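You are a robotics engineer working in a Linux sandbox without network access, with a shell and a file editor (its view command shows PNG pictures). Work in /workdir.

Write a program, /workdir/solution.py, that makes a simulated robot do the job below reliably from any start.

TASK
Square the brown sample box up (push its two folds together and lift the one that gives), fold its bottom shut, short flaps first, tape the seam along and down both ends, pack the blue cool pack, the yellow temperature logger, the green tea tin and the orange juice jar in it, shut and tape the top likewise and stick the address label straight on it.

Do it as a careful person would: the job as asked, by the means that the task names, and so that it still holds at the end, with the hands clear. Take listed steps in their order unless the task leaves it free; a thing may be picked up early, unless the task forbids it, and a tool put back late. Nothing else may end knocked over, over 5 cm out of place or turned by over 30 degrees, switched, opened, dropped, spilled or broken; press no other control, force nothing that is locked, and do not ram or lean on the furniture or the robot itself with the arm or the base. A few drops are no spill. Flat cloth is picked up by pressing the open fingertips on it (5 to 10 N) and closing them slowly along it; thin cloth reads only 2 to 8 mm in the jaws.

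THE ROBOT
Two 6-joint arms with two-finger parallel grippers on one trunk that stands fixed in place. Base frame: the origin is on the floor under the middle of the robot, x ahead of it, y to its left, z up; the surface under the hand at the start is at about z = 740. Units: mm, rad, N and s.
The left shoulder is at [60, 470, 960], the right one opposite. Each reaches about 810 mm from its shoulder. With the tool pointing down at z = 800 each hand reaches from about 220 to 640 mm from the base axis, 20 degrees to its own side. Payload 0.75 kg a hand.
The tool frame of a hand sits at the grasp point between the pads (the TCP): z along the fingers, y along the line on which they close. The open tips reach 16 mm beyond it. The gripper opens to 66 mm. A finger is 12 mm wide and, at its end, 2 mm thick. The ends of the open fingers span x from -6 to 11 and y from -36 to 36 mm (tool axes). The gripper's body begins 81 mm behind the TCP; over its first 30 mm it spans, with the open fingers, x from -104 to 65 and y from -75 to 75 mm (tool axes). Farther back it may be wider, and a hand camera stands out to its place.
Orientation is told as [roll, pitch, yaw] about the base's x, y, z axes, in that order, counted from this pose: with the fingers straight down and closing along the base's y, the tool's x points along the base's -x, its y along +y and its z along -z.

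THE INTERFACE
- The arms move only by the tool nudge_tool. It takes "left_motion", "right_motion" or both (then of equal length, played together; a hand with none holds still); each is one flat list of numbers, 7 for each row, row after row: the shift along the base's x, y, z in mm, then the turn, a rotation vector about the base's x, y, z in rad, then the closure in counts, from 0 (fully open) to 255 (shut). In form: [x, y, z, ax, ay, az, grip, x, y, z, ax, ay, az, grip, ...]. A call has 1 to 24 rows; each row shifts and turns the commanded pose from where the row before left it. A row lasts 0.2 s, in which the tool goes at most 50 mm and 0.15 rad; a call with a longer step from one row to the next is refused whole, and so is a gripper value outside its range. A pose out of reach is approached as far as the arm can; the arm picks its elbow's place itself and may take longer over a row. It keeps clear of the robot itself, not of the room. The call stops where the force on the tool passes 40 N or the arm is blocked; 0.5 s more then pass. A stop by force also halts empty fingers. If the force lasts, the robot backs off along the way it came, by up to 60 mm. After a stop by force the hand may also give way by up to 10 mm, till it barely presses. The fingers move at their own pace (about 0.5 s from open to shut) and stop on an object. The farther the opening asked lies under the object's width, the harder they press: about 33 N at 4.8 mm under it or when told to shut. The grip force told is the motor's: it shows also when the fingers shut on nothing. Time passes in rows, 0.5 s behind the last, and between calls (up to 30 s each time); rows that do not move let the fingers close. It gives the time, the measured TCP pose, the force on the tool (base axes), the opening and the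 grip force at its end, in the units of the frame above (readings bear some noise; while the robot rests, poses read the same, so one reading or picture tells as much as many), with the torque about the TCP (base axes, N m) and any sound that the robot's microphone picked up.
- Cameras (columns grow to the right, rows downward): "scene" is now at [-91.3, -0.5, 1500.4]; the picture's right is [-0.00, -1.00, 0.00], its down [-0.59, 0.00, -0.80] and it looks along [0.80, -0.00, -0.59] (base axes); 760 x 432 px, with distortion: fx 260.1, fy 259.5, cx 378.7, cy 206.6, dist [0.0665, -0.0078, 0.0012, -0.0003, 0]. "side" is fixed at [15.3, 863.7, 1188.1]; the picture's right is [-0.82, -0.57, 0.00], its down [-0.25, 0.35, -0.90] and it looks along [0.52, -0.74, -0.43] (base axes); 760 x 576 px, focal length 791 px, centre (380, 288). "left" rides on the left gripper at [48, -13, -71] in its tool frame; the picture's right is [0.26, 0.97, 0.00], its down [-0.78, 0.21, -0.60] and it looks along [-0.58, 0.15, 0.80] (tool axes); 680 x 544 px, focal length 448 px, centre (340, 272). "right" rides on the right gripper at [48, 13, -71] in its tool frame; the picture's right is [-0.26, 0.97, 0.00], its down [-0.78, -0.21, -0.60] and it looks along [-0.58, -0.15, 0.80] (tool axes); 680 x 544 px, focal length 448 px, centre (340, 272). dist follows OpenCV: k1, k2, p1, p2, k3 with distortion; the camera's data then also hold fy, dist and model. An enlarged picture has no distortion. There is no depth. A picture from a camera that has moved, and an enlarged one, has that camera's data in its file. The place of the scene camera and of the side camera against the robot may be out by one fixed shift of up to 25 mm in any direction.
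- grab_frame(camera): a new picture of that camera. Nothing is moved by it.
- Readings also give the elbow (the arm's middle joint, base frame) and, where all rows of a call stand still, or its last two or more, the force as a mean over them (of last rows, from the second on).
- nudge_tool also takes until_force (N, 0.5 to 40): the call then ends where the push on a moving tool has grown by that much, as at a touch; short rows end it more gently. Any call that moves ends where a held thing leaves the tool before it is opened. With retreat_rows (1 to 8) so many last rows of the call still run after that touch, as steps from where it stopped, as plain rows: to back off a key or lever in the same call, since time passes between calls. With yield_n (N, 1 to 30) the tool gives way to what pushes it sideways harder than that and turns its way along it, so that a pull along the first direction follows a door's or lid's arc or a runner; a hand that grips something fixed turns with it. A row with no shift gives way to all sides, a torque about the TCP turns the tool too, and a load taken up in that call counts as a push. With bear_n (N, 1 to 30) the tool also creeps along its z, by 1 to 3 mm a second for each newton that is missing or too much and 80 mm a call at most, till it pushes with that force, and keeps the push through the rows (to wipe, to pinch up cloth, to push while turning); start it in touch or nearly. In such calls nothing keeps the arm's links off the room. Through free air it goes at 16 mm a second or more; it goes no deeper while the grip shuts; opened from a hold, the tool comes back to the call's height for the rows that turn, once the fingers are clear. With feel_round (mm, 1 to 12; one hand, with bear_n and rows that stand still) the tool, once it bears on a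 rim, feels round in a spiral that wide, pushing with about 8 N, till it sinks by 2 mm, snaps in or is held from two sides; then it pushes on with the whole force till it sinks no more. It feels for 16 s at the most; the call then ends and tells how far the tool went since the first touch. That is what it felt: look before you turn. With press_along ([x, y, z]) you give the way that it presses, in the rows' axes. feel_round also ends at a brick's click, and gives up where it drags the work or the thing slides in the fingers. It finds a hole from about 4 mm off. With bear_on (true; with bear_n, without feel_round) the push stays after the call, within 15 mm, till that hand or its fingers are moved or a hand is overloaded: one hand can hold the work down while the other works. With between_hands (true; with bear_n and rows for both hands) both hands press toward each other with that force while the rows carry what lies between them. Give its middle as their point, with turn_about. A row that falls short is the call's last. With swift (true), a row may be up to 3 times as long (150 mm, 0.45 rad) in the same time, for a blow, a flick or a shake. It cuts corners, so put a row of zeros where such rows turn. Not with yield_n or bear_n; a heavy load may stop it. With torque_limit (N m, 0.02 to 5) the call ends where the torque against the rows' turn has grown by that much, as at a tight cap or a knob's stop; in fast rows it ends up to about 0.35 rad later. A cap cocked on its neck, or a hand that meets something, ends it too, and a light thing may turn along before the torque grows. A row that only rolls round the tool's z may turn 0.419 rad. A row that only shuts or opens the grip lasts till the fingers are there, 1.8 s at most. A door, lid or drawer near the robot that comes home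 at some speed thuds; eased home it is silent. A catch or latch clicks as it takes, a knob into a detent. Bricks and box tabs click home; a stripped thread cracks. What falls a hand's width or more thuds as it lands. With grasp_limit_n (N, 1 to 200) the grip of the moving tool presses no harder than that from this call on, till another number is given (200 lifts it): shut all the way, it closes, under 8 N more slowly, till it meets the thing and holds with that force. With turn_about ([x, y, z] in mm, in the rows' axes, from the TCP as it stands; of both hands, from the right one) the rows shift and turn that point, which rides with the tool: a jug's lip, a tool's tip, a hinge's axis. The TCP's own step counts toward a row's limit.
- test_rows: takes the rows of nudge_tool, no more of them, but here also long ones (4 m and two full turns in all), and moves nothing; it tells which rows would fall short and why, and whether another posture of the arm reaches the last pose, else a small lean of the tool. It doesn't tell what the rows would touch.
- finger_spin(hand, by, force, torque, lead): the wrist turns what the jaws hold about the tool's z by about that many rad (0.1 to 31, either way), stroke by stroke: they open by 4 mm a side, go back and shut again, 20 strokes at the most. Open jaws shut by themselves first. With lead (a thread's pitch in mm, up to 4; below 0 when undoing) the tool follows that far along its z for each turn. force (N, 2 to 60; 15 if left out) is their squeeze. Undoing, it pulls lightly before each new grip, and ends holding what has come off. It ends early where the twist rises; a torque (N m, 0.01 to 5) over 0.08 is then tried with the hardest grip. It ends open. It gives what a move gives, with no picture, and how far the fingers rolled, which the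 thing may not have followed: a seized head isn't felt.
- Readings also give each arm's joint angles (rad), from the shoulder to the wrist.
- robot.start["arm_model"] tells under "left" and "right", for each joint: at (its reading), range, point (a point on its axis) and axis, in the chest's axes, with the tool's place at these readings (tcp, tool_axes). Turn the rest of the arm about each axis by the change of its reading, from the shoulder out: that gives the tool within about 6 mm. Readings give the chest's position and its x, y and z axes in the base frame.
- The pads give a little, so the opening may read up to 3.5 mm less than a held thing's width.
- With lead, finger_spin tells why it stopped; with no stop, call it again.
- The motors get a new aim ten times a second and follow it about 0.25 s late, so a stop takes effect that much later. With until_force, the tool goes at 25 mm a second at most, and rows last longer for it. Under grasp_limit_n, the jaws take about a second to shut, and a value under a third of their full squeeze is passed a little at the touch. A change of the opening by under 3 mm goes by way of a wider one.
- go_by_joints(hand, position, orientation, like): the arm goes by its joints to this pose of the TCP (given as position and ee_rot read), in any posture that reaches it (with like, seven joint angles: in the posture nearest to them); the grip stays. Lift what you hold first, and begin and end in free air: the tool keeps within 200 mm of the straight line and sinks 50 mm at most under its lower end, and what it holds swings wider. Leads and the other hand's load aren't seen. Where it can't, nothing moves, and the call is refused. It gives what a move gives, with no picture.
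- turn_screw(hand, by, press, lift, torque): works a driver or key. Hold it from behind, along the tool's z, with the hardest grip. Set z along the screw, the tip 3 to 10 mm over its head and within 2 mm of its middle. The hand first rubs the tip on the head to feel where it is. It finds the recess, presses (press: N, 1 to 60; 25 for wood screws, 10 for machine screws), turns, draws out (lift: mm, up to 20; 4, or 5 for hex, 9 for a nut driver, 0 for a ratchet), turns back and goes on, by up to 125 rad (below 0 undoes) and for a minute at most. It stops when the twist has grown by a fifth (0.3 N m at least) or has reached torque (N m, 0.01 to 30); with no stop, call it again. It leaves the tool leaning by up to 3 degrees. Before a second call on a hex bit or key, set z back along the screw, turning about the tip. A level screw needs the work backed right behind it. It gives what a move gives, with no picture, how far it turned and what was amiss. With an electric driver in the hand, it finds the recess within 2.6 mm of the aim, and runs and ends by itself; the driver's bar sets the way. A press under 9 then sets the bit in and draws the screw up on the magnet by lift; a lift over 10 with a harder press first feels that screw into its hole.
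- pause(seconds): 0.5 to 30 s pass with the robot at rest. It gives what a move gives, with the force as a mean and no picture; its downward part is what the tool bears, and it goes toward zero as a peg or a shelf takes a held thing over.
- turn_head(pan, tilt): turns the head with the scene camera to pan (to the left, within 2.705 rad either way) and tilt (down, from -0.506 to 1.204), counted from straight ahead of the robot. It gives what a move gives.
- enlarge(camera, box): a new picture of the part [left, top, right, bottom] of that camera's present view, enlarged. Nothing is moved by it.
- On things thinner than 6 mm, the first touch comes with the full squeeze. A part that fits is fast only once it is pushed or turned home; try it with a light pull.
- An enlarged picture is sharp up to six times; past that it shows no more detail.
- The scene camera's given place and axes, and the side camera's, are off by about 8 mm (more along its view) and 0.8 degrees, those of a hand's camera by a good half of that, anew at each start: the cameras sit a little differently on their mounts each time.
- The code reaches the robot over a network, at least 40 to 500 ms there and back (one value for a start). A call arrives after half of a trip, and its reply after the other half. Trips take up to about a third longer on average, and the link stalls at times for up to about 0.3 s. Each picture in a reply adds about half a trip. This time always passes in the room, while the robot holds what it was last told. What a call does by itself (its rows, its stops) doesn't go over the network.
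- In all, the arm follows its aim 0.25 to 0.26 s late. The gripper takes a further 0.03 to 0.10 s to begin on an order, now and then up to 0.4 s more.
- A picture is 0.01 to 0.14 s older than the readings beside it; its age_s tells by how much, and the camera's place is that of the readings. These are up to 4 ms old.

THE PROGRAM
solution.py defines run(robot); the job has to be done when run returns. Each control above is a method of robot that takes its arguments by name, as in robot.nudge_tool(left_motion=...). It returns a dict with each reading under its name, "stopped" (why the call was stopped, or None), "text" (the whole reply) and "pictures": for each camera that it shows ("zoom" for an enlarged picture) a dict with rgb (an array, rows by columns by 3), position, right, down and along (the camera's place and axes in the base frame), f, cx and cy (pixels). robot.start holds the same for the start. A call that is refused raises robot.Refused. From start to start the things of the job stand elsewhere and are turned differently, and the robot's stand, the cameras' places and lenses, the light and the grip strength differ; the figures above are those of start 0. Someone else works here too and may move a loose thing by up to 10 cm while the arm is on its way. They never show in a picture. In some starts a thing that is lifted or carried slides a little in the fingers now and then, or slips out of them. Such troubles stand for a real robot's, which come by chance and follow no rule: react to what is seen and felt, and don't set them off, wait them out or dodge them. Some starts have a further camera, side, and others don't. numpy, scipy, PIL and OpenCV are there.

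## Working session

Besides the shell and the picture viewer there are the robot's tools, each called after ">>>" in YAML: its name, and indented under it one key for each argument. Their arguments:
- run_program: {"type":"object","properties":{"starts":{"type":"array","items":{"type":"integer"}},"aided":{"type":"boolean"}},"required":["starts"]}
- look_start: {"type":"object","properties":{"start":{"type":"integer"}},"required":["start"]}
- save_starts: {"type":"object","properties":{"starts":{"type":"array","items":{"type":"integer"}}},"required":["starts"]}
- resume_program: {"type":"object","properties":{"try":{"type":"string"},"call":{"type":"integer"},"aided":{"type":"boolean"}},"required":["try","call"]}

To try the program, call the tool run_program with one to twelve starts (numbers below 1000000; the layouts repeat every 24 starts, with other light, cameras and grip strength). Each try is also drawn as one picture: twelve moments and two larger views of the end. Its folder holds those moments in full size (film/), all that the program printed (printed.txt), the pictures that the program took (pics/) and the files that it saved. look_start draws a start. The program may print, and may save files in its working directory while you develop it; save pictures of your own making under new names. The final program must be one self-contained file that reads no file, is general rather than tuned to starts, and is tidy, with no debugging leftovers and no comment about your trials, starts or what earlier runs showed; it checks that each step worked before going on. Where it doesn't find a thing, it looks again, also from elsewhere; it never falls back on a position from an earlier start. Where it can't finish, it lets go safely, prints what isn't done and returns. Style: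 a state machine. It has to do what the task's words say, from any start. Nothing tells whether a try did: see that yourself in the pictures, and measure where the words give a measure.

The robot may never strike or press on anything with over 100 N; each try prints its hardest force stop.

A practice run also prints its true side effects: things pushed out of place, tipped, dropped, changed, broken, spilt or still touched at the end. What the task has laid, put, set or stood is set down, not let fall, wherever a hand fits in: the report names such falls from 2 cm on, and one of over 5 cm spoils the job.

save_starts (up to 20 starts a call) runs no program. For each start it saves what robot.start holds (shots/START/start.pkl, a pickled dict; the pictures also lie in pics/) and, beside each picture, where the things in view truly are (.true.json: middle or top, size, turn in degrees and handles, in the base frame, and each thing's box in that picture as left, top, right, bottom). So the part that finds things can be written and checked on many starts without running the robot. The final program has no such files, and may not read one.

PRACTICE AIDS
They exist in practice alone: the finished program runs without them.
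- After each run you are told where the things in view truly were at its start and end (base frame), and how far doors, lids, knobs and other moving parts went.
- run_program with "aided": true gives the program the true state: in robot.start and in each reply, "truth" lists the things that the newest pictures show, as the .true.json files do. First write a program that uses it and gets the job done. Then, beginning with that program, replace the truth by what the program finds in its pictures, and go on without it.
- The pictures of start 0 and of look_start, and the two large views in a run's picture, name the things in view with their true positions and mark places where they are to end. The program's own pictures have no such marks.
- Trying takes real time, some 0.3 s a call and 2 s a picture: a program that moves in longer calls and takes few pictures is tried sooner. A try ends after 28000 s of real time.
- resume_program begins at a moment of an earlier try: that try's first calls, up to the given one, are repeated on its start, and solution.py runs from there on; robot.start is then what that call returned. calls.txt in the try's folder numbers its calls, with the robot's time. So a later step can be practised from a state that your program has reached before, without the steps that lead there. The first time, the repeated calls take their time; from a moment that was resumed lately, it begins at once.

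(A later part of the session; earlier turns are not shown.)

```bash
cd /workdir && cat src/50_things.py src/55_paths.py
```

```text
# ---------------------------------------------------------------- finding things

COLOURS = {                     # hue from and to, saturations at which it begins to count and counts fully, least value
    "card": (14, 48, 0.1, 0.36, 0.08), "orange": (14, 44, 0.45, 0.58, 0.12), "red": (-25, 12, 0.33, 0.48, 0.1),
    "yellow": (40, 72, 0.25, 0.4, 0.2), "green": (90, 172, 0.17, 0.32, 0.08), "blue": (185, 228, 0.3, 0.46, 0.1)}
ON_TABLE, IN_HAND = (60, 60, 0, 0, 0, 25), (15, 2, 3, 0, 10, 0)     # how far a thing may lie off its guess
END, SIDE, TOP, FLOOR = 123.7, 88.7, 52.5, -45.3                    # the squared box's faces, from its middle
LONG_HINGE, SHORT_HINGE = (87.0, 50.5), (122.0, 46.7)               # how far out and how far up
ROLL, ROLLER = vec(82, 26.3, 30), vec(182.5, -36.3, 30)             # in the tape gun's frame
LABEL_HEIGHT = 75.0


def colour_mask(view, colour):
    """How much each pixel has of this colour, from zero to one."""
    if colour not in view.masks:
        hue, saturation, value = hsv(cv2.GaussianBlur(view.rgb, (0, 0), 0.7))
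        if colour == "white":
            usual, brightest = np.percentile(value * (saturation < 0.3), (55, 99.9))
            view.masks[colour] = (saturation < 0.3) & (value > max((usual + brightest) / 2, 1.5 * usual))
        else:
            first, last, faint, full, least = COLOURS[colour]
            view.masks[colour] = ((hue > first) & (hue < last) & (value > least)) * np.clip((saturation - faint) / (full - faint), 0, 1)
        if colour == "card":        # in deep shade it is only a little less blue than the table
            red, green, blue = cv2.GaussianBlur(np.float32(view.rgb) + 1, (0, 0), 1.6).transpose(2, 0, 1)
            shaded = (value > 0.07) & (value < 0.24) & (saturation < 0.36) & (red > 0.85 * green)
            view.masks[colour] = np.maximum(view.masks[colour], shaded * np.clip((green / blue - 1.07) / 0.09, 0, 1))
    return view.masks[colour] * np.float32(~(view.hidden | view.shaded))


def tape_contrast(view, face, places):
    """How much redder than the card a strip along a face's x axis is at both its edges, at these places."""
    def contrast(x):
        red, green, blue = np.log(view.plan(face @ shift(x, 0, 0), 3, 48, 1).mean(0) + 4).T
        redness = np.convolve(2 * red - green - blue, np.ones(7) / 7, "same")
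        return max(min(redness[middle + 17 * side] - redness[middle + 31 * side] for side in (1, -1)) for middle in range(34, 63))

    return vec(*map(contrast, places))


def areas_in_box(view, centre):
    """How much of each of the goods shows in the open box. The jar is told by its cap, which glare is not to pass for."""
    *coloured, pale = [np.uint8(view.plan(centre, 80, 110, 1, colour_mask(view, thing.colours[-1])) > 0.5) for thing in goods()]
    others = cv2.morphologyEx(cv2.medianBlur(sum(coloured), 5), cv2.MORPH_CLOSE, np.ones((31, 31)))
    cap = cv2.morphologyEx(pale * (cv2.dilate(others, np.ones((11, 11))) == 0), cv2.MORPH_OPEN, np.ones((7, 7)))
    return [patch.sum() for patch in (*coloured, cap)]


def spot_signs(view):
    """Blocks for the wide white signs that lean at the back of the table."""
    plan = view.plan(on_table(740, 0, 0), 220, 600, 4, colour_mask(view, "white"))
    patches = cv2.morphologyEx(np.uint8(plan.T > 0.5), cv2.MORPH_CLOSE, np.ones((5, 5)))
    signs = []
    for contour in cv2.findContours(patches, cv2.RETR_EXTERNAL, cv2.CHAIN_APPROX_SIMPLE)[0]:
        corners = cv2.approxPolyDP(cv2.convexHull(contour), 4, True)[:, 0] * 4 + (520, -600)
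        for a, b in zip(corners, np.roll(corners, -1, axis=0)):
            if a[1] - b[1] > 250:
                foot = on_table(*(a + b) / 2, heading(a - b) - 90)
                signs.append(Block(foot @ turn(Y, 30) @ shift(50, 0, 150), (50, np.linalg.norm(a - b) / 2, 150)))
    return signs


def brick(xs, ys, zs, rounded=0.0):
    corners = np.array(list(itertools.product(xs, ys, zs)), float)
    inward = np.sign(corners.mean(0) - corners) * rounded * 0.6
    return np.vstack([corners + inward * (1 - axis) for axis in (X, Y, Z)]) if rounded else corners


def drum(radius, zs, x=0.0, y=0.0):
    return np.array([(x + radius * cos(a), y + radius * sin(a), z) for z in zs for a in range(0, 360, 15)])


class Outline:
    """Points on the visible outline of a thing's parts, and where their colours end in a picture."""

    def __init__(self, view, colours, parts, reach):
        points = np.vstack(parts)
        pixels = view.project(points)
        self.view, self.scale = view, view.focal[0] / max(place(inverse(view.pose), points)[:, 2].mean(), 60)
        spacing = max(2.5, np.ptp(np.clip(pixels, 0, 700), axis=0).sum() / 110)
        drawn, starts, rows = np.zeros(view.rgb.shape[:2], np.uint8), np.cumsum([0, *map(len, parts)]), []
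        for i in sorted(range(len(parts)), key=lambda i: -np.linalg.norm(parts[i].mean(0) - view.eye)):
            label = 1 + colours.index(colours[i])
            order = starts[i] + paint(drawn, pixels[starts[i]:starts[i + 1]], label)
            order = np.r_[order, order[0]]
            round_it = np.r_[0, np.cumsum(np.linalg.norm(np.diff(pixels[order], axis=0), axis=1))]
            share, side = np.modf(np.interp(np.arange(0.5, min(round_it[-1], 9000), spacing), round_it, range(len(order))))
            rows.append(np.column_stack([order[side.astype(int)], order[side.astype(int) + 1], share, 0 * share + label]))
        first, second, share, label = np.vstack(rows).T
        self.first, self.second, self.share = first.astype(int), second.astype(int), share[:, None]
        tangent = pixels[self.second] - pixels[self.first]
        self.normal = tangent[:, ::-1] * (1, -1) / (np.linalg.norm(tangent, axis=1, keepdims=True) + 1e-9)
        spots = self.spots(points)

        def beside(image, offset, outside):
            return ndimage.map_coordinates(image, (spots + offset * self.normal).T[::-1], order=0, cval=outside)

        covered = np.uint8(view.hidden | view.shaded)
        within = beside(drawn, -1.5, 255)
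        rim = ((within == label) | (within == 255)) & (beside(drawn, 2, 0) != label) & (beside(drawn, 4, 0) != label)
        clear = beside(covered, -2, 1) + beside(covered, 2, 1) == 0
        self.found, self.good = spots.copy(), np.zeros(len(spots), bool)
        for colour in set(colours):
            chosen = rim & clear & (label == 1 + colours.index(colour))
            self.search(colour_mask(view, colour), covered, chosen, max(reach * self.scale, 2.5))
        self.seen, self.unseen = (rim & clear).sum(), (rim & ~clear).sum()

    def spots(self, points):
        pixels = self.view.project(points)
        return pixels[self.first] * (1 - self.share) + pixels[self.second] * self.share

    def search(self, mask, covered, chosen, reach):
        """Moves the chosen points to where the colour falls off most steeply."""
        pitch = reach / 20
        width = max(8, round(2.5 / pitch))
        offsets = np.arange(-20 - width, 21 + width) * pitch
        lines = self.found[chosen, None] + self.normal[chosen, None] * offsets[:, None]
        sums, unseen = np.cumsum(sample(mask, lines), axis=1), np.cumsum(sample(covered, lines, 1), axis=1)
        fall = (2 * sums[:, width:-width] - sums[:, :-2 * width] - sums[:, 2 * width:]
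                - unseen[:, 2 * width:] + unseen[:, width:-width]) / width
        offsets = offsets[width:-width] + pitch / 2
        best = (fall - 0.25 * np.abs(offsets) / reach).argmax(1)
        self.found[chosen] += self.normal[chosen] * offsets[best, None]
        self.good[chosen] = fall[np.arange(len(best)), best] > 0.25

    def misses(self, points):
        return ((self.spots(points) - self.found) * self.normal).sum(1)[self.good] / self.scale


class Thing:
    """Convex coloured parts in a frame that rests on the table. The first part is the one that catches the eye."""

    reaches = (16, 10, 6, 4)    # how far from the outline its edges are looked for, round by round
    enough = 0.5                # so much of the outline has to agree with a picture
    glimpse = 0.4               # the same for a picture from close by, which shows only a part

    def __init__(self, name, period, *parts):
        self.name, self.period = name, period
        self.colours, self.solids = map(list, zip(*parts))
        self.frame = None
        self.way_home = None    # the poses it went through when it was lifted from its place
        self.astray = False     # whether it has got out of its place through the robot
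        self.shape = self.play = np.zeros(0)

    def parts(self, shape):
        return self.solids

    def points(self):
        return place(self.frame, np.vstack(self.parts(self.shape)))

    def off(self, frame):
        """How far the thing lies from a frame: its shift in mm and its turn in degrees, added up."""
        moved = inverse(frame) @ self.frame
        return np.linalg.norm(moved[:2, 3]) + abs(wrap(heading(moved[:, 0]), self.period)) * self.period / 360

    def blocks(self):
        return [Block(self.frame @ pose((part.min(0) + part.max(0)) / 2), np.ptp(part, axis=0) / 2) for part in self.parts(self.shape)]

    def fit(self, views, guess, freedom=ON_TABLE, reaches=None, dice=None, doubt=0.0):
        """Gives the share of the outline that agrees with the pictures, the frame and the shape that fit best.

        Of the hidden outline, the share `doubt` counts as not agreeing.
        """
        spread, reaches = np.r_[freedom, self.play], reaches or self.reaches
        free = np.eye(len(spread))[:, spread > 0]
        values = np.zeros(free.shape[1]) if dice is None else dice.normal(0, np.r_[spread[:6] / 4, self.play]) @ free

        def state(v):
            return guess @ twist((free @ v)[:6]), self.shape + (free @ v)[6:]

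        def misses(v):
            frame, shape = state(v)
            points = place(frame, np.vstack(self.parts(shape)))
            return np.concatenate([outline.misses(points) for outline in outlines])

        for reach in reaches:
            frame, shape = state(values)
            outlines = [Outline(view, self.colours, [place(frame, part) for part in self.parts(shape)], reach) for view in views]
            values = robust_fit(misses, values, spread[spread > 0], max(reach / 4, 0.8), rounds=2)
        agreed = (np.abs(misses(values)) < max(2.5, reaches[-1] / 3)).sum()
        seen, unseen = np.sum([(outline.seen, outline.unseen) for outline in outlines], axis=0)
        return (agreed / max(seen + doubt * unseen, 0.35 * (seen + unseen), 1), *state(values))

    def shows_in(self, view):
        """Whether a picture from close by shows the thing where it was last known to be."""
        return self.fit([view], self.frame, (8, 8, 0, 0, 0, 6), (8, 5))[0] > self.glimpse

    def track(self, view):
        """The best fit near where the thing was last known to be; one that shifts it has to be clearly better."""
        def likelihood(fit):
            return fit[0] - np.interp(self.off(fit[1]), (10, 30), (0, 0.1))

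        dice = np.random.default_rng(0)
        best = max((self.fit([view], self.frame, reaches=self.reaches[first:]) for first in (0, -3)), key=likelihood)
        for _ in range(8):
            if best[0] < 0.85:
                best = max(best, self.fit([view], self.frame, dice=dice), key=likelihood)
        return best

    def spot(self, view):
        """Tries the thing on every patch of its colour; gives the best fit."""
        def likelihood(fit):
            turned = 0 if self.frame is None else wrap(heading(fit[1][:, 0]) - heading(self.frame[:, 0]), self.period)
            return fit[0] - abs(turned) / 600

        middle = self.parts(self.shape)[0].mean(0)
        area = np.prod(np.ptp(self.parts(self.shape)[0], axis=0)[:2])
        mask = cv2.morphologyEx(np.uint8(colour_mask(view, self.colours[0]) > 0.6), cv2.MORPH_CLOSE, np.ones((3, 3)))
        _, _, stats, centres = cv2.connectedComponentsWithStats(mask)
        fits = []
        for pixels, at in zip(stats[1:, 4], view.at_height(centres[1:], TABLE + middle[2])):
            size = pixels * (np.linalg.norm(at - view.eye) / view.focal[0]) ** 2 / area
            if 0.15 < size < 6 and 120 < at[0] < 850 and abs(at[1]) < 780:
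                fits += [self.fit([view], on_table(*at[:2], yaw) @ shift(*-middle[:2], 0), reaches=[*area ** 0.5 * vec(0.45, 0.2)], doubt=0.4)
                         for yaw in range(0, self.period, 30)]
        fits = sorted(fits, key=lambda fit: -fit[0])[:4]
        return max([self.fit([view], fit[1], doubt=0.4) for fit in fits], key=likelihood, default=(0.0, None, None))


class Box(Thing):
    """The box. Its shape: the angle of its corners, then how far its upper flaps (+x, -x, +y, -y) are folded in."""

    reaches = (40, 22, 12, 6, 4)

    def __init__(self):
        super().__init__("box", 180, *[("card", None)] * 5)
        self.stage = "lying"
        self.shape, self.play = vec(2, 0, 0, 0, 0), np.zeros(5)

    def middle(self, shape):
        """The box's own axes in its frame: x across, y along it, z toward the end that is worked on."""
        if self.stage == "lying":
            return shift(0, -WIDTH / 2 * cos(shape[0]), SIDE + WIDTH / 2 * (sin(shape[0]) - 1)) @ turn(Y, -90)
        return shift(0, 0, HALF_TUBE if self.stage == "bottom" else TOP)

    @property
    def centre(self):
        return self.frame @ self.middle(self.shape)

    @property
    def top(self):
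        """Axes on the shut upper end: x along the seam, the way the tape is laid."""
        return self.centre @ shift(0, 0, TOP) @ turn(Z, 90)

    def end_wall(self, angle):
        """Axes on the end wall where the tape ends (0) or begins (180): x runs down it."""
        return self.top @ turn(Z, angle) @ shift(END, 0, 0) @ turn(Y, 90)

    def parts(self, shape):
        across = sin(shape[0]) * X - cos(shape[0]) * Y
        walls = [(s * WIDTH / 2 * across, s * Y, LENGTH / 2, LONG_HINGE[1]) for s in (1, -1)]
        walls += [(s * LENGTH / 2 * Y, -s * across, WIDTH / 2, SHORT_HINGE[1]) for s in (1, -1)]
        tube, flaps = [], []
        for (middle, along, half, up), angle in zip(walls, shape[1:]):
            outward = vec(along[1], -along[0], 0)
            way, face = cos(angle) * Z - sin(angle) * outward, sin(angle) * Z + cos(angle) * outward
            tube += [middle + (SIDE - WIDTH / 2) * outward + end * along + z * Z
                     for end in (-half, half) for z in (-TOP if self.stage == "top" else -up - FLAP, up)]
            flaps.append([middle + 2 * outward + up * Z + CARD / 2 * face + length * way + end * along
                          for length in (-2, FLAP) for end in (3 - half, half - 3)])
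        return [place(self.middle(shape), part) for part in [tube] + flaps]

    def spot(self, view):
        fits, known = [], self.shape
        for self.shape in [vec(angle, 0, 0, 0, 0) for angle in (2, 45, 88)] if self.stage == "lying" else [known]:
            fits.append(super().spot(view))
        self.shape = known
        return max(fits, key=lambda fit: fit[0])

    def stands_out(self, view, flap, angle):
        """Whether card is seen where a flap would show beside the box if it stood at this angle."""
        outlines = np.zeros((2, *view.rgb.shape[:2]), np.uint8)
        for image, shape in zip(outlines, (self.shape, np.where(np.arange(5) == flap, angle, self.shape))):
            for part in self.parts(shape):
                paint(image, view.project(place(self.frame, part)), 1)
        beside = (outlines[1] > cv2.dilate(outlines[0], np.ones((5, 5), np.uint8))) & ~view.hidden & ~view.shaded
        return colour_mask(view, "card")[beside].sum() / max(beside.sum(), 150)

    def blocks(self):
        points = np.vstack(self.parts(self.shape))
        return [Block(self.frame @ pose((points.min(0) + points.max(0)) / 2), np.ptp(points, axis=0) / 2)]


class Label(Thing):
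    """The label on its feeder; its -x end overhangs."""

    enough = 0.8

    def __init__(self):
        super().__init__("address label", 180, ("white", brick((-57, 57), (-38, 38), (LABEL_HEIGHT,) * 2)))

    def blocks(self):
        return [Block(self.frame @ shift(26, 0, LABEL_HEIGHT / 2), (57, 62, LABEL_HEIGHT / 2))]


class TapeGun(Thing):
    """The gun as it lies on its side; its frame is under the place where it is gripped, x toward its nose."""

    glimpse = 0.15

    def __init__(self):
        handle = "red", brick((-108, 16), (-10.6, 10.6), (15, 45), 6)
        super().__init__("tape gun", 360, ("red", drum(37, (54, 56), *ROLL[:2])), ("red", drum(37, (4, 6), *ROLL[:2])),
                         ("orange", drum(54, (5, 55), *ROLL[:2])), handle)
        self.handle = Thing("handle", 360, handle)


def goods():
    return [Thing("cool pack", 180, ("blue", brick((-55, 55), (-27, 27), (0, 24), 5))),
            Thing("temperature logger", 180, ("yellow", brick((-37.5, 37.5), (-20, 20), (0, 20), 4))),
            Thing("tea tin", 30, ("green", drum(26, (0, 40)))),
            Thing("juice jar", 90, ("orange", brick((-21, 21), (-21, 21), (0, 44), 6)), ("white", drum(16.5, (46, 61))))]
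# ---------------------------------------------------------------- where the hands go

SLIDE = 135.0                   # how far the box is slid to the right while it is squared
OFF_END = END + 12              # where the middle of the gun's roller is while it rolls on an end wall
GUN_GRIP = aim((5, 0, 31), -Z, -Y)


def tips(frame, at, along, closing, point=TIP):
    """The tool pose that puts a point of the fingertips at a place given in `frame`."""
    return frame @ aim(at, along, closing) @ pose(-point)


def raised(T, height):
    return shift(0, 0, height) @ T


def on_flat_box(frame, sign, height=0.0):
    return tips(frame, (-20, sign * 150 - WIDTH / 2, 11 + height), (sin(15), 0, -cos(15)), Y)


def on_fold(frame, sign, angle, back=0.0):
    """A hand on the lying box when its corners have opened to `angle`.

    The left fingertips stand on the table and lean so that their corners meet the middle of the fold. The right
    hand has one finger behind its fold and the other just over the box.
    """
    frame = frame @ shift(0, sign * back, 0)
    if sign < 0:
        return on_right_wall(frame, angle, np.interp(angle, (2, 90, 132), (170, 161, 155)), np.interp(angle, (108, 132), (80, 66)))
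    steep = min(65, 130 - angle)
    at = (0, LENGTH / 2 + 1, 10 * cos(steep) + np.interp(angle, (30, 45, 60), (0, 4, 10)))
    return tips(frame, at, (0, -cos(steep), -sin(steep)), X, vec(-1.3, 0, 16))


def on_right_wall(frame, angle, out=155.0, steep=66.0):
    off = np.interp(angle, (2, 90), (8, 4))
    at = (0, -LENGTH / 2 - out * cos(angle) - off * sin(angle), 3.7 + out * sin(angle) - off * cos(angle))
    return tips(frame, at, (0, cos(steep), -sin(steep)), Y, vec(4, -33, 16))


def on_end(sign, height, roll, lean):
    """Fingertips on an end wall, in the box's axes. At no roll they stand side by side and a lean points them down."""
    return tips(shift(0, sign * END, height) @ turn(Y, roll), (0, 0, 0), (0, -sign * cos(lean), -sin(lean)), sign * X)


def standing_up(box, sign, station):
    """This and the next two give a list of the box's poses on its way, each with a hand's hold on it."""
    lifted, upright = raised(box.centre, 90), raised(station, HALF_TUBE - 1)
    poses = [box.centre, lifted, *between(lifted, raised(upright, 40), 3), upright]
    return [(B, on_end(sign, 0, 60, lean)) for B, lean in zip(poses, (28, 28, 20, 12, 4, 4))]    # aslant they keep it square


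def shifting(box, sign, station):
    """The box is lifted while it stands on its flaps, and slid once it stands on its bottom."""
    lift, height, roll, lean = (15, 8, 230, -52) if box.stage == "bottom" else (0, 25, 220, -65)
    first, last = box.centre, station @ box.middle(box.shape)
    poses = [first, raised(first, lift), *between(raised(first, lift), raised(last, lift), 3), raised(last, -1)]
    return [(B, on_end(1, height, roll, lean) if sign > 0 else on_end(-1, height - 3, -54, 54)) for B in poses]


def turning_over(box, sign, station):
    poses = [box.centre] + [raised(station, 178) @ turn(Y, angle) for angle in range(0, -181, -30)]
    poses.append(raised(poses[-1], TOP - 179))
    return [(B, on_end(sign, -15, 180, lean)) for B, lean in zip(poses, (-35, -35, -15, 0, 0, 0, 15, 35, 35))]


def flap_point(hinge, angle, length, off):
    """How far out and up a point beside a flap's outer face lies when the flap is folded in by `angle`."""
    return hinge[0] - length * sin(angle) + off * cos(angle), hinge[1] + length * cos(angle) + off * sin(angle)


def on_short_flap(centre, sign, angle):
    out, up = flap_point(SHORT_HINGE, angle, 70, 3)
    steep = np.interp(angle, (0, 90, 150), (50, 70, 90))
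    return tips(centre, (0, sign * (out - 2), up), (0, -sign * cos(steep), -sin(steep)), -sign * X, vec(-1.3, 0, 16))


def on_long_flap(centre, sign, angle):
    out, up = flap_point(LONG_HINGE, angle, np.interp(angle, (40, 90), (68, 62)), 6)
    return tips(centre @ shift(sign * out, 0, up) @ turn(Z, 25), (0, 0, 0), (-sign * cos(52), 0, -sin(52)), sign * Y)


def inside_long_flap(centre, sign, angle):
    out, up = flap_point(LONG_HINGE, angle, 62, -6)
    return tips(centre, (sign * out, sign * 10, up), (sign * np.interp(-angle, (0, 60), (0, 0.3)), -sign * 0.5, -0.87), sign * X)


def astride_seam(top, height):
    return tips(top, (40, 0, height), (-cos(55), 0, -sin(55)), Y)


def beside_seam(top, height):
    return tips(top @ shift(-10, -68, height) @ turn(Z, 14), (0, 0, 0), (0, cos(45), -sin(45)), -X)


def gun_at(top, along, height, slope):
    """The gun's frame with its roller over the seam and its handle rising by `slope` from the way it goes.

    Where the handle lies flat it veers toward the shoulder, which cannot lift the gun at full stretch, and the gun is
    canted to keep the hand off the robot's plate. Where it is steep the gun is aimed a little aside, as the wrist gives.
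    """
    nose, cant = vec(-cos(slope), 0, -sin(slope)), turn(X, np.interp(slope, (30, 60), (14, 0)), (0, 0, -22))
    aside, veer = np.interp(slope, (66, 80), (0, 6)), turn(Y, np.interp(slope, (30, 60, 100, 125), (9, 0, 0, 9)))
    return top @ cant @ pose((along, aside, height), np.column_stack([nose, np.cross(Y, nose), Y])) @ veer @ pose(-ROLLER)


def on_edge(T, aside):
    """The way up with the gun. Hanging flat it would swivel in the fingers, so it is rolled on edge on its nose."""
    level = pose(T[:3, 3]) @ turn(Z, heading(T[:, 0]))
    grip = turn(X, np.degrees(np.arcsin(T[2, 1]))) @ inverse(level) @ T
    return [level @ shift(0, aside + more, height) @ turn(Z, yaw) @ turn(X, roll) @ turn(Z, -dip) @ grip
            for roll, dip, yaw, more, height in ((30, 0, 0, 0, 13), (58, 18, -3, 15, 66), (73, 18, -22, 15, 150))]


def straight_up(T):
    return [raised(T, 110)]


def item_grip(height, lean):
    return aim((0, 0, height), (-sin(lean), 0, -cos(lean)), -Y)


def label_grip(bearing):
    """A pinch on the label's overhanging corner, clear of the feeder's edge."""
    at = (np.interp(bearing, (45, 90), (-42, -50)), -21, LABEL_HEIGHT)
    return tips(np.eye(4), at, (cos(35) * cos(bearing), cos(35) * sin(bearing), -sin(35)), Z)
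```

```bash
cd /workdir && cat src/10_geometry.py src/20_arm.py
```

```text
"""Makes up the brown sample box, packs it, tapes it shut and labels it.

Lengths are in mm, angles in degrees unless they belong to joints, poses are 4 x 4 matrices.
"""
import itertools
from collections import Counter
from contextlib import suppress

import cv2
import numpy as np
from scipy import ndimage
from scipy.optimize import least_squares
from scipy.spatial.distance import cdist
from scipy.spatial.transform import Rotation

# ---------------------------------------------------------------- geometry

X, Y, Z = np.eye(3)
TABLE = 740.0


class Trouble(Exception):
    """A step did not go as it should."""


class Slip(Trouble):
    """What a hand held has left it."""


def vec(*values):
    return np.array(values, float)


def unit(v):
    return np.asarray(v, float) / np.linalg.norm(v)


def pose(position=(0, 0, 0), axes=np.eye(3)):
    T = np.eye(4)
    T[:3, :3], T[:3, 3] = axes, position
    return T


def shift(x, y, z):
    return pose((x, y, z))


def spin(rotvec):
    return cv2.Rodrigues(np.asarray(rotvec, float))[0]


def rotvec_of(axes):
    return Rotation.from_matrix(axes).as_rotvec()


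def turn(axis, degrees, about=(0, 0, 0)):
    R = spin(unit(axis) * np.radians(degrees))
    return pose(np.asarray(about) - R @ about, R)


def twist(six):
    """The pose given by a shift and a rotation vector in degrees."""
    return pose(six[:3], spin(np.radians(six[3:6])))


def inverse(T):
    return pose(-T[:3, :3].T @ T[:3, 3], T[:3, :3].T)


def place(T, points):
    return np.asarray(points, float) @ T[:3, :3].T + T[:3, 3]


def step(A, B):
    """The shift and the rotation vector (rad), in base axes, that lead from A to B."""
    return np.r_[B[:3, 3] - A[:3, 3], rotvec_of(B[:3, :3] @ A[:3, :3].T)]


def stepped(A, six):
    return pose(A[:3, 3] + six[:3], spin(six[3:]) @ A[:3, :3])


def aim(position, along, closing):
    """The tool pose with the fingers pointing `along` and the tool's y nearest to `closing`."""
    z = unit(along)
    x = unit(np.cross(closing, z))
    return pose(position, np.column_stack([x, np.cross(z, x), z]))


def on_table(x, y, yaw, height=0.0):
    return shift(x, y, TABLE + height) @ turn(Z, yaw)


def heading(v):
    return np.degrees(np.arctan2(v[1], v[0]))


def wrap(degrees, period=360.0):
    return (degrees + period / 2) % period - period / 2


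def sin(degrees):
    return np.sin(np.radians(degrees))


def cos(degrees):
    return np.cos(np.radians(degrees))


def between(A, B, count):
    """So many poses on the straight way from A to B, the last being B."""
    return [stepped(A, step(A, B) * (i + 1) / count) for i in range(count)]


def finely(path):
    return path[:1] + [T for A, B in zip(path, path[1:]) for T in between(A, B, 4)]


class Block:
    """A cuboid about the origin of a frame."""

    def __init__(self, frame, half):
        self.frame, self.half = frame, np.asarray(half, float)

    def distance(self, points):
        beyond = np.abs(place(inverse(self.frame), points)) - self.half
        return np.linalg.norm(np.maximum(beyond, 0), axis=-1) + np.minimum(beyond.max(-1), 0)

    def corners(self):
        return place(self.frame, self.half * list(itertools.product((-1, 1), repeat=3)))


DOWN = turn(Y, 180)
HALF_TURN = turn(Z, 180)
# ---------------------------------------------------------------- the arms

SHOULDER = vec(60, -470, 960)
UPPER_ARM, UPPER_ARM_BEND, FOREARM, HAND = 305.85, 0.196, 300.0, 199.8
JOINT_LOW = vec(-3.0, -1.75, 0.42, -3.0, -1.75, -3.0)
JOINT_HIGH = vec(3.0, 1.19, 3.0, 3.0, 2.12, 3.0)
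DEAD_BAND = np.radians([0.17, 1.12, 0.4, 0.18, 0.25, 0.25])
DROOP = np.radians([0.3, 0.22, 0.16, 0.4, 0.4, 2.0])            # rad per N m of the arm's own weight
SOFTNESS = np.radians([0.36, 0.5, 0.19, 0.7, 0.32, 4.2])        # rad per N m of a load
SWEEP = vec(500, 500, 400, 200, 220, 100)                       # mm that the hand goes for one rad
SHORTFALL = vec(0.01, 0.015, 0.1, 0.06, 0.04, 0.2)              # by so much a joint may fall short at its end
WRIST_BEND = 0.22                                               # rows do not lead a straighter wrist well
OPENING = 66.0
TIP = vec(4, 0, 16)                                             # middle of the fingertips, tool axes
HAND_BALLS = np.array([(x, s * y, z, radius) for s in (1, -1) for x, y, z, radius in (
    (4, 30, 6, 10), (8, 40, -20, 18), (10, 45, -52, 24), (0, 50, -100, 30), (52, 6, -78, 15), (-82, 6, -102, 27),
    (0, 8, -135, 38), (0, 8, -195, 40))], float)
CLUTTER = Block(on_table(0, 0, 0), (2000, 2000, 78))             # all that lies about on the table
BASE_PLATE = Block(shift(0, 0, 740), (190, 2000, 100))
SURROUNDINGS = [CLUTTER, BASE_PLATE, Block(shift(-130, 0, 1200), (90, 90, 600))]


def about_z(a):
    return np.array([[np.cos(a), -np.sin(a), 0], [np.sin(a), np.cos(a), 0], [0, 0, 1]])


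def about_y(a):
    return np.array([[np.cos(a), 0, np.sin(a)], [0, 1, 0], [-np.sin(a), 0, np.cos(a)]])


def room(track):
    """How far (rad) the joints stay from their ends along a track; below zero it is out of reach."""
    return min((track - JOINT_LOW).min(), (JOINT_HIGH - track).min())


def wrist_turn(a, b):
    """If the wrist straightens between two postures: those just before and after, alike in all other joints."""
    if a[4] * b[4] >= 0:
        return ()
    straight = a + (b - a) * a[4] / (a[4] - b[4])
    return [straight + np.copysign(WRIST_BEND, q[4]) * np.eye(6)[4] for q in (a, b)]


def gap(balls, others):
    return (cdist(balls[:, :3], others[:, :3]) - balls[:, 3:] - others[:, 3]).min()


class Arm:
    """One arm: its kinematics, how its readings are off, and how its soft joints trail a command."""

    def __init__(self, side, start):
        self.side = side
        self.sign = 1 if side == "left" else -1
        self.mirror = np.diag([1.0, -self.sign, 1.0, 1.0])
        self.shoulder = place(self.mirror, SHOULDER)
        self.offsets = np.zeros(6)
        self.stand = np.eye(4)
        self.load, self.load_balls = (0.0, np.zeros(3)), np.zeros((0, 4))
        self.push, self.pushing, self.push_point = np.zeros(3), np.zeros(3), TIP
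        self.read(start)
        self.told_mount = inverse(self.told) @ camera_pose(start["pictures"][side])
        self.mount = self.told_mount
        self.opening = min(self.width, OPENING)
        self.aim_joints = self.joints
        self.lead = np.zeros(6)
        self.bias = np.zeros(6)
        self.command = self.command_for(self.joints, self.lead)

    def read(self, reply):
        side = self.side
        axes = Rotation.from_euler("xyz", reply[side + "_ee_rot"]).as_matrix()
        self.told = pose(reply[side + "_position"], axes) @ DOWN
        self.joints = np.delete(np.array(reply[side + "_joint angles"], float), 2)
        self.width = reply[side + "_grip_width"]
        self.force = np.array(reply[side + "_contact_force"], float)

    def set_errors(self, errors):
        """Joint offsets (6), the shoulder's shift and tilt (5), the camera's seat (6)."""
        self.offsets = np.radians(errors[:6])
        self.stand = pose(self.shoulder) @ twist(np.r_[errors[6:11], 0]) @ pose(-self.shoulder)
        self.mount = self.told_mount @ twist(errors[11:17])

    @staticmethod
    def links(q):
        """Elbow, wrist, joint axes and tool axes of a right arm."""
        waist = about_z(q[0])
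        fore = waist @ about_y(q[1] + q[2])
        rolled = fore @ about_z(q[3])
        tool = rolled @ about_y(q[4]) @ about_z(q[5])
        elbow = SHOULDER + UPPER_ARM * (waist @ about_y(q[1] + UPPER_ARM_BEND))[:, 2]
        axes = np.array([Z, waist[:, 1], waist[:, 1], fore[:, 2], rolled[:, 1], tool[:, 2]])
        return elbow, elbow + FOREARM * fore[:, 2], axes, tool

    def ideal_pose(self, q):
        _, wrist, _, tool = self.links(q)
        return self.mirror @ pose(wrist + HAND * tool[:, 2], tool) @ self.mirror

    def ideal_joints(self, T, near=None):
        """Of the wrist's two postures this takes the one nearest to `near`, else the one bent forward."""
        T = self.mirror @ T @ self.mirror
        wrist = T[:3, 3] - HAND * T[:3, 2] - SHOULDER
        bend = np.arccos(np.clip((wrist @ wrist - UPPER_ARM ** 2 - FOREARM ** 2) / (2 * UPPER_ARM * FOREARM), -1, 1))
        waist = np.arctan2(wrist[1], wrist[0])
        lean = (np.arctan2(np.hypot(*wrist[:2]), wrist[2])
                - np.arctan2(FOREARM * np.sin(bend), UPPER_ARM + FOREARM * np.cos(bend)))
        W = (about_z(waist) @ about_y(lean + bend)).T @ T[:3, :3]
        postures = [vec(waist, lean - UPPER_ARM_BEND, bend + UPPER_ARM_BEND, np.arctan2(s * W[1, 2], s * W[0, 2]),
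                        s * np.arccos(np.clip(W[2, 2], -1, 1)), np.arctan2(s * W[2, 1], -s * W[2, 0])) for s in (1, -1)]
        return postures[near is not None and int(np.cos(postures[0][3] - near[3]) < 0)]

    def pose_at(self, q):
        return self.stand @ self.ideal_pose(q + self.offsets)

    def joints_for(self, T, near=None):
        return self.ideal_joints(inverse(self.stand) @ T, near) - self.offsets

    def track(self, poses, near):
        """The joints along a path that sets out from the posture `near`."""
        return np.unwrap(list(itertools.accumulate(poses, lambda q, T: self.joints_for(T, q), initial=near)), axis=0)[1:]

    def reach(self, poses, near):
        """The same within the joints' ranges."""
        track = self.track(poses, near)
        reached = np.clip(track, JOINT_LOW - 0.02, JOINT_HIGH + 0.02)
        if (np.abs(track - reached) > SHORTFALL).any():
            raise Trouble("the %s arm does not reach" % self.side)
        return reached

    def postures(self, T):
        q = self.joints_for(T)
        return q, self.joints_for(T, q + np.pi)

    def ease(self, path):
        """How well the arm can follow a path (below zero: not at all), and the posture to begin it in."""
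        poses, rated = finely(path), []
        for q in self.postures(path[0]):
            track = self.track(poses, q)
            score = min(room(track), np.abs(track[:, 4]).min() / 1.5, 0.3)
            rated.append((score * (1 - 0.04 * np.abs(q - self.aim_joints).sum()) if score > 0 else score, q))
        return max(rated, key=lambda pair: pair[0])

    def within_reach(self, T):
        """The same pose, drawn toward the shoulder if it lies too far out."""
        out = place(T, -HAND * Z) - self.shoulder
        return pose(-unit(out) * max(np.linalg.norm(out) - 580, 0)) @ T

    def balls(self, q):
        """Balls (x, y, z, radius) that cover the hand, its load and the forearm."""
        elbow, wrist, _, _ = self.links(q)
        hand = np.vstack([HAND_BALLS, self.load_balls])
        return np.column_stack([np.vstack([place(self.pose_at(q), hand[:, :3]), place(self.mirror, np.linspace(wrist, elbow, 6))]),
                                np.r_[hand[:, 3], [32] * 6]])

    def fingers(self):
        """The corners of each finger, in the tool's axes."""
        sections = (((-1.5, 9), (0, 2), 16), ((-12, 32), (0, 22), -45))
        return [[(x, s * (self.width / 2 + y), z) for xs, ys, z in sections for x in xs for y in ys] for s in (1, -1)]

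    def corrected(self, told, joints):
        return self.pose_at(joints) @ inverse(self.ideal_pose(joints)) @ told

    @property
    def now(self):
        return self.corrected(self.told, self.joints)

    @property
    def goal(self):
        return self.pose_at(self.aim_joints)

    def trail(self):
        """How far the fingertips are from where they were sent."""
        return place(self.now, TIP) - place(self.goal, TIP)

    def sag(self, q):
        """How far the joints give under the arm's weight, its load and what it pushes with."""
        elbow, wrist, axes, tool = self.links(q)
        pivots = np.array([SHOULDER, SHOULDER, elbow, wrist, wrist, wrist])
        hand = pose(wrist + HAND * tool[:, 2], tool) @ self.mirror

        def torque(force, at, joints=6):
            return (np.cross(at - pivots, force) * axes).sum(1) * (np.arange(6) < joints) / 1000

        own = (torque(-7.8 * Z, 0.35 * SHOULDER + 0.65 * elbow, 2) + torque(-6.9 * Z, (elbow + wrist) / 2, 3)
               + torque(-6.4 * Z, wrist + tool @ vec(-12, 0, 70)))
        weight, centre = self.load
        return DROOP * own + SOFTNESS * (torque(-weight * Z, place(hand, centre))
                                         + torque(-place(self.mirror, self.pushing), place(hand, self.push_point)))

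    def command_for(self, q, lead):
        """The command that brings the joints to q in spite of their friction and their load."""
        T = self.ideal_pose(q)
        T = stepped(T, step(self.ideal_pose(q + self.sag(q) - lead), T))
        return pose(T[:3, 3] + self.bias[:3], T[:3, :3] @ spin(self.bias[3:]))

    def learn_bias(self, gain):
        """Takes up what the arm, at rest in free air, is off its aim."""
        miss = step(self.told, self.ideal_pose(self.aim_joints))
        self.bias += gain * np.r_[miss[:3], self.told[:3, :3].T @ miss[3:]]
        self.lead_by(gain * (self.aim_joints - self.ideal_joints(self.told, self.aim_joints)))

    def lead_by(self, change):
        """Joints that are to move are sent ahead by what their friction holds back."""
        self.lead = np.clip(self.lead + 6 * change, -DEAD_BAND, DEAD_BAND)

    def row_to(self, q):
        self.lead_by(q - self.aim_joints)
        self.aim_joints = q
        self.pushing = self.pushing + (self.push - self.pushing) / max(1.0, np.linalg.norm(self.push - self.pushing) / 4)
        row = step(self.command, self.command_for(q, self.lead))
        row /= max(1.0, np.linalg.norm(row[:3]) / 49.5, np.linalg.norm(row[3:]) / 0.149)
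        self.command = stepped(self.command, row)
        return [*map(float, row), float(np.clip(255 * (1 - self.opening / OPENING), 0, 255))]

    def restart(self):
        """After a stop the command lies where the arm stands."""
        self.aim_joints, self.lead = self.joints, np.zeros(6)
        self.push = self.pushing = np.zeros(3)
        self.command = self.command_for(self.joints, self.lead)


class Rig:
    """The robot: moves the arms along true poses and takes pictures with true camera poses."""

    def __init__(self, robot):
        self.robot = robot
        self.left, self.right = Arm("left", robot.start), Arm("right", robot.start)
        self.arms = (self.left, self.right)
        self.head = robot.start["pictures"]["scene"]
        self.head_error = np.eye(4)
        self.obstacles = []
        self.gains = {}

    def call(self, name, **arguments):
        try:
            reply = getattr(self.robot, name)(**arguments)
        except self.robot.Refused as refusal:
            raise Trouble("the robot refused: %s" % refusal) from None
        if "left_position" in reply:
            for arm in self.arms:
                arm.read(reply)
        return reply

    def play(self, tracks, free, **options):
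        """Plays a list of joint angles for each arm, one to a row."""
        count = max(map(len, tracks.values()))
        size = -(-count // -(-count // 24))
        for first in range(0, count, size):
            rows = {arm.side + "_motion": [number for i in range(first, min(first + size, count))
                                           for number in arm.row_to(track[min(i, len(track) - 1)])]
                    for arm, track in tracks.items()}
            reply = self.call("nudge_tool", **rows, **options)
            if reply["stopped"] or "out of reach" in reply["text"]:
                for arm in self.arms if reply["stopped"] else tracks:
                    arm.restart()
                reason = reply["stopped"] or "a pose was out of reach"
                raise Slip(reason) if "left the tool" in reason else Trouble(reason)
            if free:
                for arm in tracks:
                    arm.learn_bias(0.6)
        for arm in tracks:
            arm.aim_joints = arm.joints_for(arm.goal, arm.joints)

    def move(self, paths, speed=120.0, rate=35.0, free=False, rest=1, **options):
        """Moves in straight lines through poses; `paths` maps each arm to a pose or a list of poses.

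        With `free` nothing is touched on the way, so that what an arm is off can be corrected.
        """
        paths = {arm: [arm.goal] + (path if isinstance(path, list) else [path]) for arm, path in paths.items()}
        legs = max(map(len, paths.values())) - 1
        paths = {arm: path + path[-1:] * (legs + 1 - len(path)) for arm, path in paths.items()}
        steps = {arm: [step(a, b) for a, b in zip(path, path[1:])] for arm, path in paths.items()}
        seconds = [max(max(np.linalg.norm(s[i][:3]) / speed, np.degrees(np.linalg.norm(s[i][3:])) / rate, 1e-3)
                       for s in steps.values()) for i in range(legs)]
        seconds = [np.ceil(s / 0.2) * 0.2 if s > 0.15 else s for s in seconds]
        ends = np.r_[0, np.cumsum(seconds)]
        marks = np.interp(np.linspace(0, ends[-1], int(np.ceil(ends[-1] / 0.2 - 1e-6)) + 1)[1:], ends, range(legs + 1))
        tracks = {}
        for arm, path in paths.items():
            poses = [stepped(path[i], steps[arm][i] * (mark - i))
                     for mark, i in zip(marks, np.minimum(marks.astype(int), legs - 1))]
            tracks[arm] = arm.reach(poses + poses[-1:] * rest, arm.aim_joints)
        self.play(tracks, free, **options)

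    def route(self, arm, goal, others):
        """Postures, one to a row, that lead to the posture `goal` clear of the scene and of the balls `others`."""
        def clearance(q):
            balls = arm.balls(q)
            return min(gap(balls, others), *((block.distance(balls[:, :3]) - balls[:, 3]).min()
                                             for block in SURROUNDINGS + self.obstacles))

        def fine(corners):
            corners = corners[:1] + [q for a, b in zip(corners, corners[1:]) for q in (*wrist_turn(a, b), b)]
            return np.vstack([np.linspace(a, b, 2 + int(np.abs((b - a) * SWEEP).max() / 20)) for a, b in zip(corners, corners[1:])])

        def worst(postures):
            gone = np.r_[0, np.cumsum(np.abs(np.diff(postures, axis=0) * SWEEP).max(1))]
            wanted = np.minimum(20, np.minimum(ends[0] + 0.1 * gone, ends[1] + 0.1 * (gone[-1] - gone)) - 4)
            return min(clearance(q) - least for q, least in zip(postures, wanted))

        def paced(postures):
            poses = [arm.ideal_pose(q) for q in postures]
            rows = np.cumsum([0] + [max(np.linalg.norm(s[:3]) / 42, np.linalg.norm(s[3:]) / 0.135, np.abs(d).max() / 0.2, 1e-3)
                                    for s, d in zip(map(step, poses, poses[1:]), np.diff(postures, axis=0))])
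            marks = np.linspace(0, rows[-1], int(np.ceil(rows[-1])) + 1)[1:]
            return np.column_stack([np.interp(marks, rows, joint) for joint in postures.T])

        start, dice = arm.aim_joints, np.random.default_rng(0)
        ends = clearance(start), clearance(goal)
        detours = [[]]
        for size in np.linspace(0.15, 1, 30):
            away = np.r_[dice.uniform((-0.7, -0.9, -0.5), (0.2, -0.2, 0.5)), dice.uniform(-0.4, 0.4, 3) * (1, 0, 1)] * size
            detours += [[(start + goal) / 2 + away], [start + away, goal + away]]
        for vias in detours:
            corners = [start, *(np.clip(q, JOINT_LOW, JOINT_HIGH) for q in vias), goal]
            if worst(fine(corners)) >= 0:
                return [q for a, b in zip(corners, corners[1:]) for q in (*paced(fine([a, b])), b, b)][:-1]
        raise Trouble("the %s arm finds no free way" % arm.side)

    def swing(self, goals):
        """Goes by the joints through free air. A goal is a pose, or a path: the arm gets ready to follow it."""
        tracks = {}
        for arm, goal in goals.items():
            path, q = (goal, arm.ease(goal)[1]) if isinstance(goal, list) else ([goal], arm.joints_for(goal))
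            q = arm.reach(finely(path), q)[0]
            other = self.left if arm is self.right else self.right
            track = self.route(arm, q, other.balls(tracks[other][-1] if tracks else other.aim_joints))
            flips = q[4] * arm.aim_joints[4] < 0
            if tracks and (flips or gap(np.vstack([*map(arm.balls, track)]), np.vstack([*map(other.balls, tracks[other])])) < 30):
                self.play(tracks, True)
                tracks = {}
            tracks[arm] = self.straighten_through(arm, track) if flips else track
        self.play(tracks, True)

    def straighten_through(self, arm, track):
        """Follows a track past the place where the wrist is straight, which rows cannot pass; gives the rest."""
        before, after = max(map(wrist_turn, [arm.aim_joints] + track, track), key=len)
        self.play({arm: [q for q in track if q[4] / before[4] > 1] + [before]}, False)
        arm.aim_joints, arm.lead, arm.bias = after, np.zeros(6), np.zeros(6)
        arm.command = arm.command_for(arm.aim_joints, arm.lead)
        reply = self.call("go_by_joints", hand=arm.side, position=arm.command[:3, 3].tolist(),
                          orientation=Rotation.from_matrix((arm.command @ DOWN)[:3, :3]).as_euler("xyz").tolist(),
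                          like=np.insert(arm.aim_joints, 2, 0.0).tolist())
        if reply["stopped"] or np.abs(arm.joints - arm.aim_joints).max() > 0.8:
            arm.restart()
            raise Trouble("the %s wrist did not turn over" % arm.side)
        return [q for q in track[:-1] if q[4] / after[4] > 1] + track[-1:]

    def settle(self, *arms, within=1.5):
        """Corrects arms that stand in free air till they are at their goals."""
        for _ in range(4):
            misses = {arm: step(arm.now, arm.goal) for arm in arms}
            off = [arm for arm, miss in misses.items()
                   if np.linalg.norm(miss[:3]) > within or np.linalg.norm(miss[3:]) > within / 150]
            if not off:
                return
            self.play({arm: [arm.aim_joints] * 2 for arm in off}, True)

    def jaws(self, openings, rows=4, **options):
        for arm, opening in openings.items():
            arm.opening = opening
        self.play({arm: [arm.aim_joints] * rows for arm in openings}, False, **options)

    def press(self, forces):
        """Makes arms push with these forces (N) where they stand, till told otherwise."""
        for arm, force in forces.items():
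            arm.push = np.asarray(force, float)
        rows = 2 + int(max(np.linalg.norm(arm.push - arm.pushing) for arm in forces) / 4)
        self.play({arm: [arm.aim_joints] * rows for arm in forces}, False)

    def develop(self, camera, picture):
        if camera not in self.gains:
            self.gains[camera] = white_balance(picture["rgb"])
        return View(picture, self.gains[camera])

    def hand_view(self, arm):
        view = self.develop(arm.side, self.call("grab_frame", camera=arm.side)["pictures"][arm.side])
        view.joints, view.told = arm.joints, view.pose @ inverse(arm.told_mount)
        view.pose = arm.corrected(view.told, view.joints) @ arm.mount
        view.hidden = finger_mask(arm, view, 10) > 0
        return view

    def face_table(self):
        self.call("turn_head", pan=0.0, tilt=0.9)
        self.head = self.call("grab_frame", camera="scene")["pictures"]["scene"]

    def head_view(self, points):
        """An enlarged picture from the head that shows all these points."""
        whole = View(self.head)
        pixels = whole.project(points)
        size = vec(*whole.rgb.shape[1::-1])
        half = size / 2 * min(1.0, (np.ptp(pixels, axis=0) / size).max() * 1.06)
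        middle = np.clip((pixels.min(0) + pixels.max(0)) / 2, half, size - half)
        box = [int(round(v)) for v in (*(middle - half), *(middle + half))]
        view = self.develop("scene", self.call("enlarge", camera="scene", box=box)["pictures"]["zoom"])
        view.told = view.pose
        view.pose = self.head_error @ view.told
        view.hidden = robot_mask(self.arms, view) > 0
        return view
```

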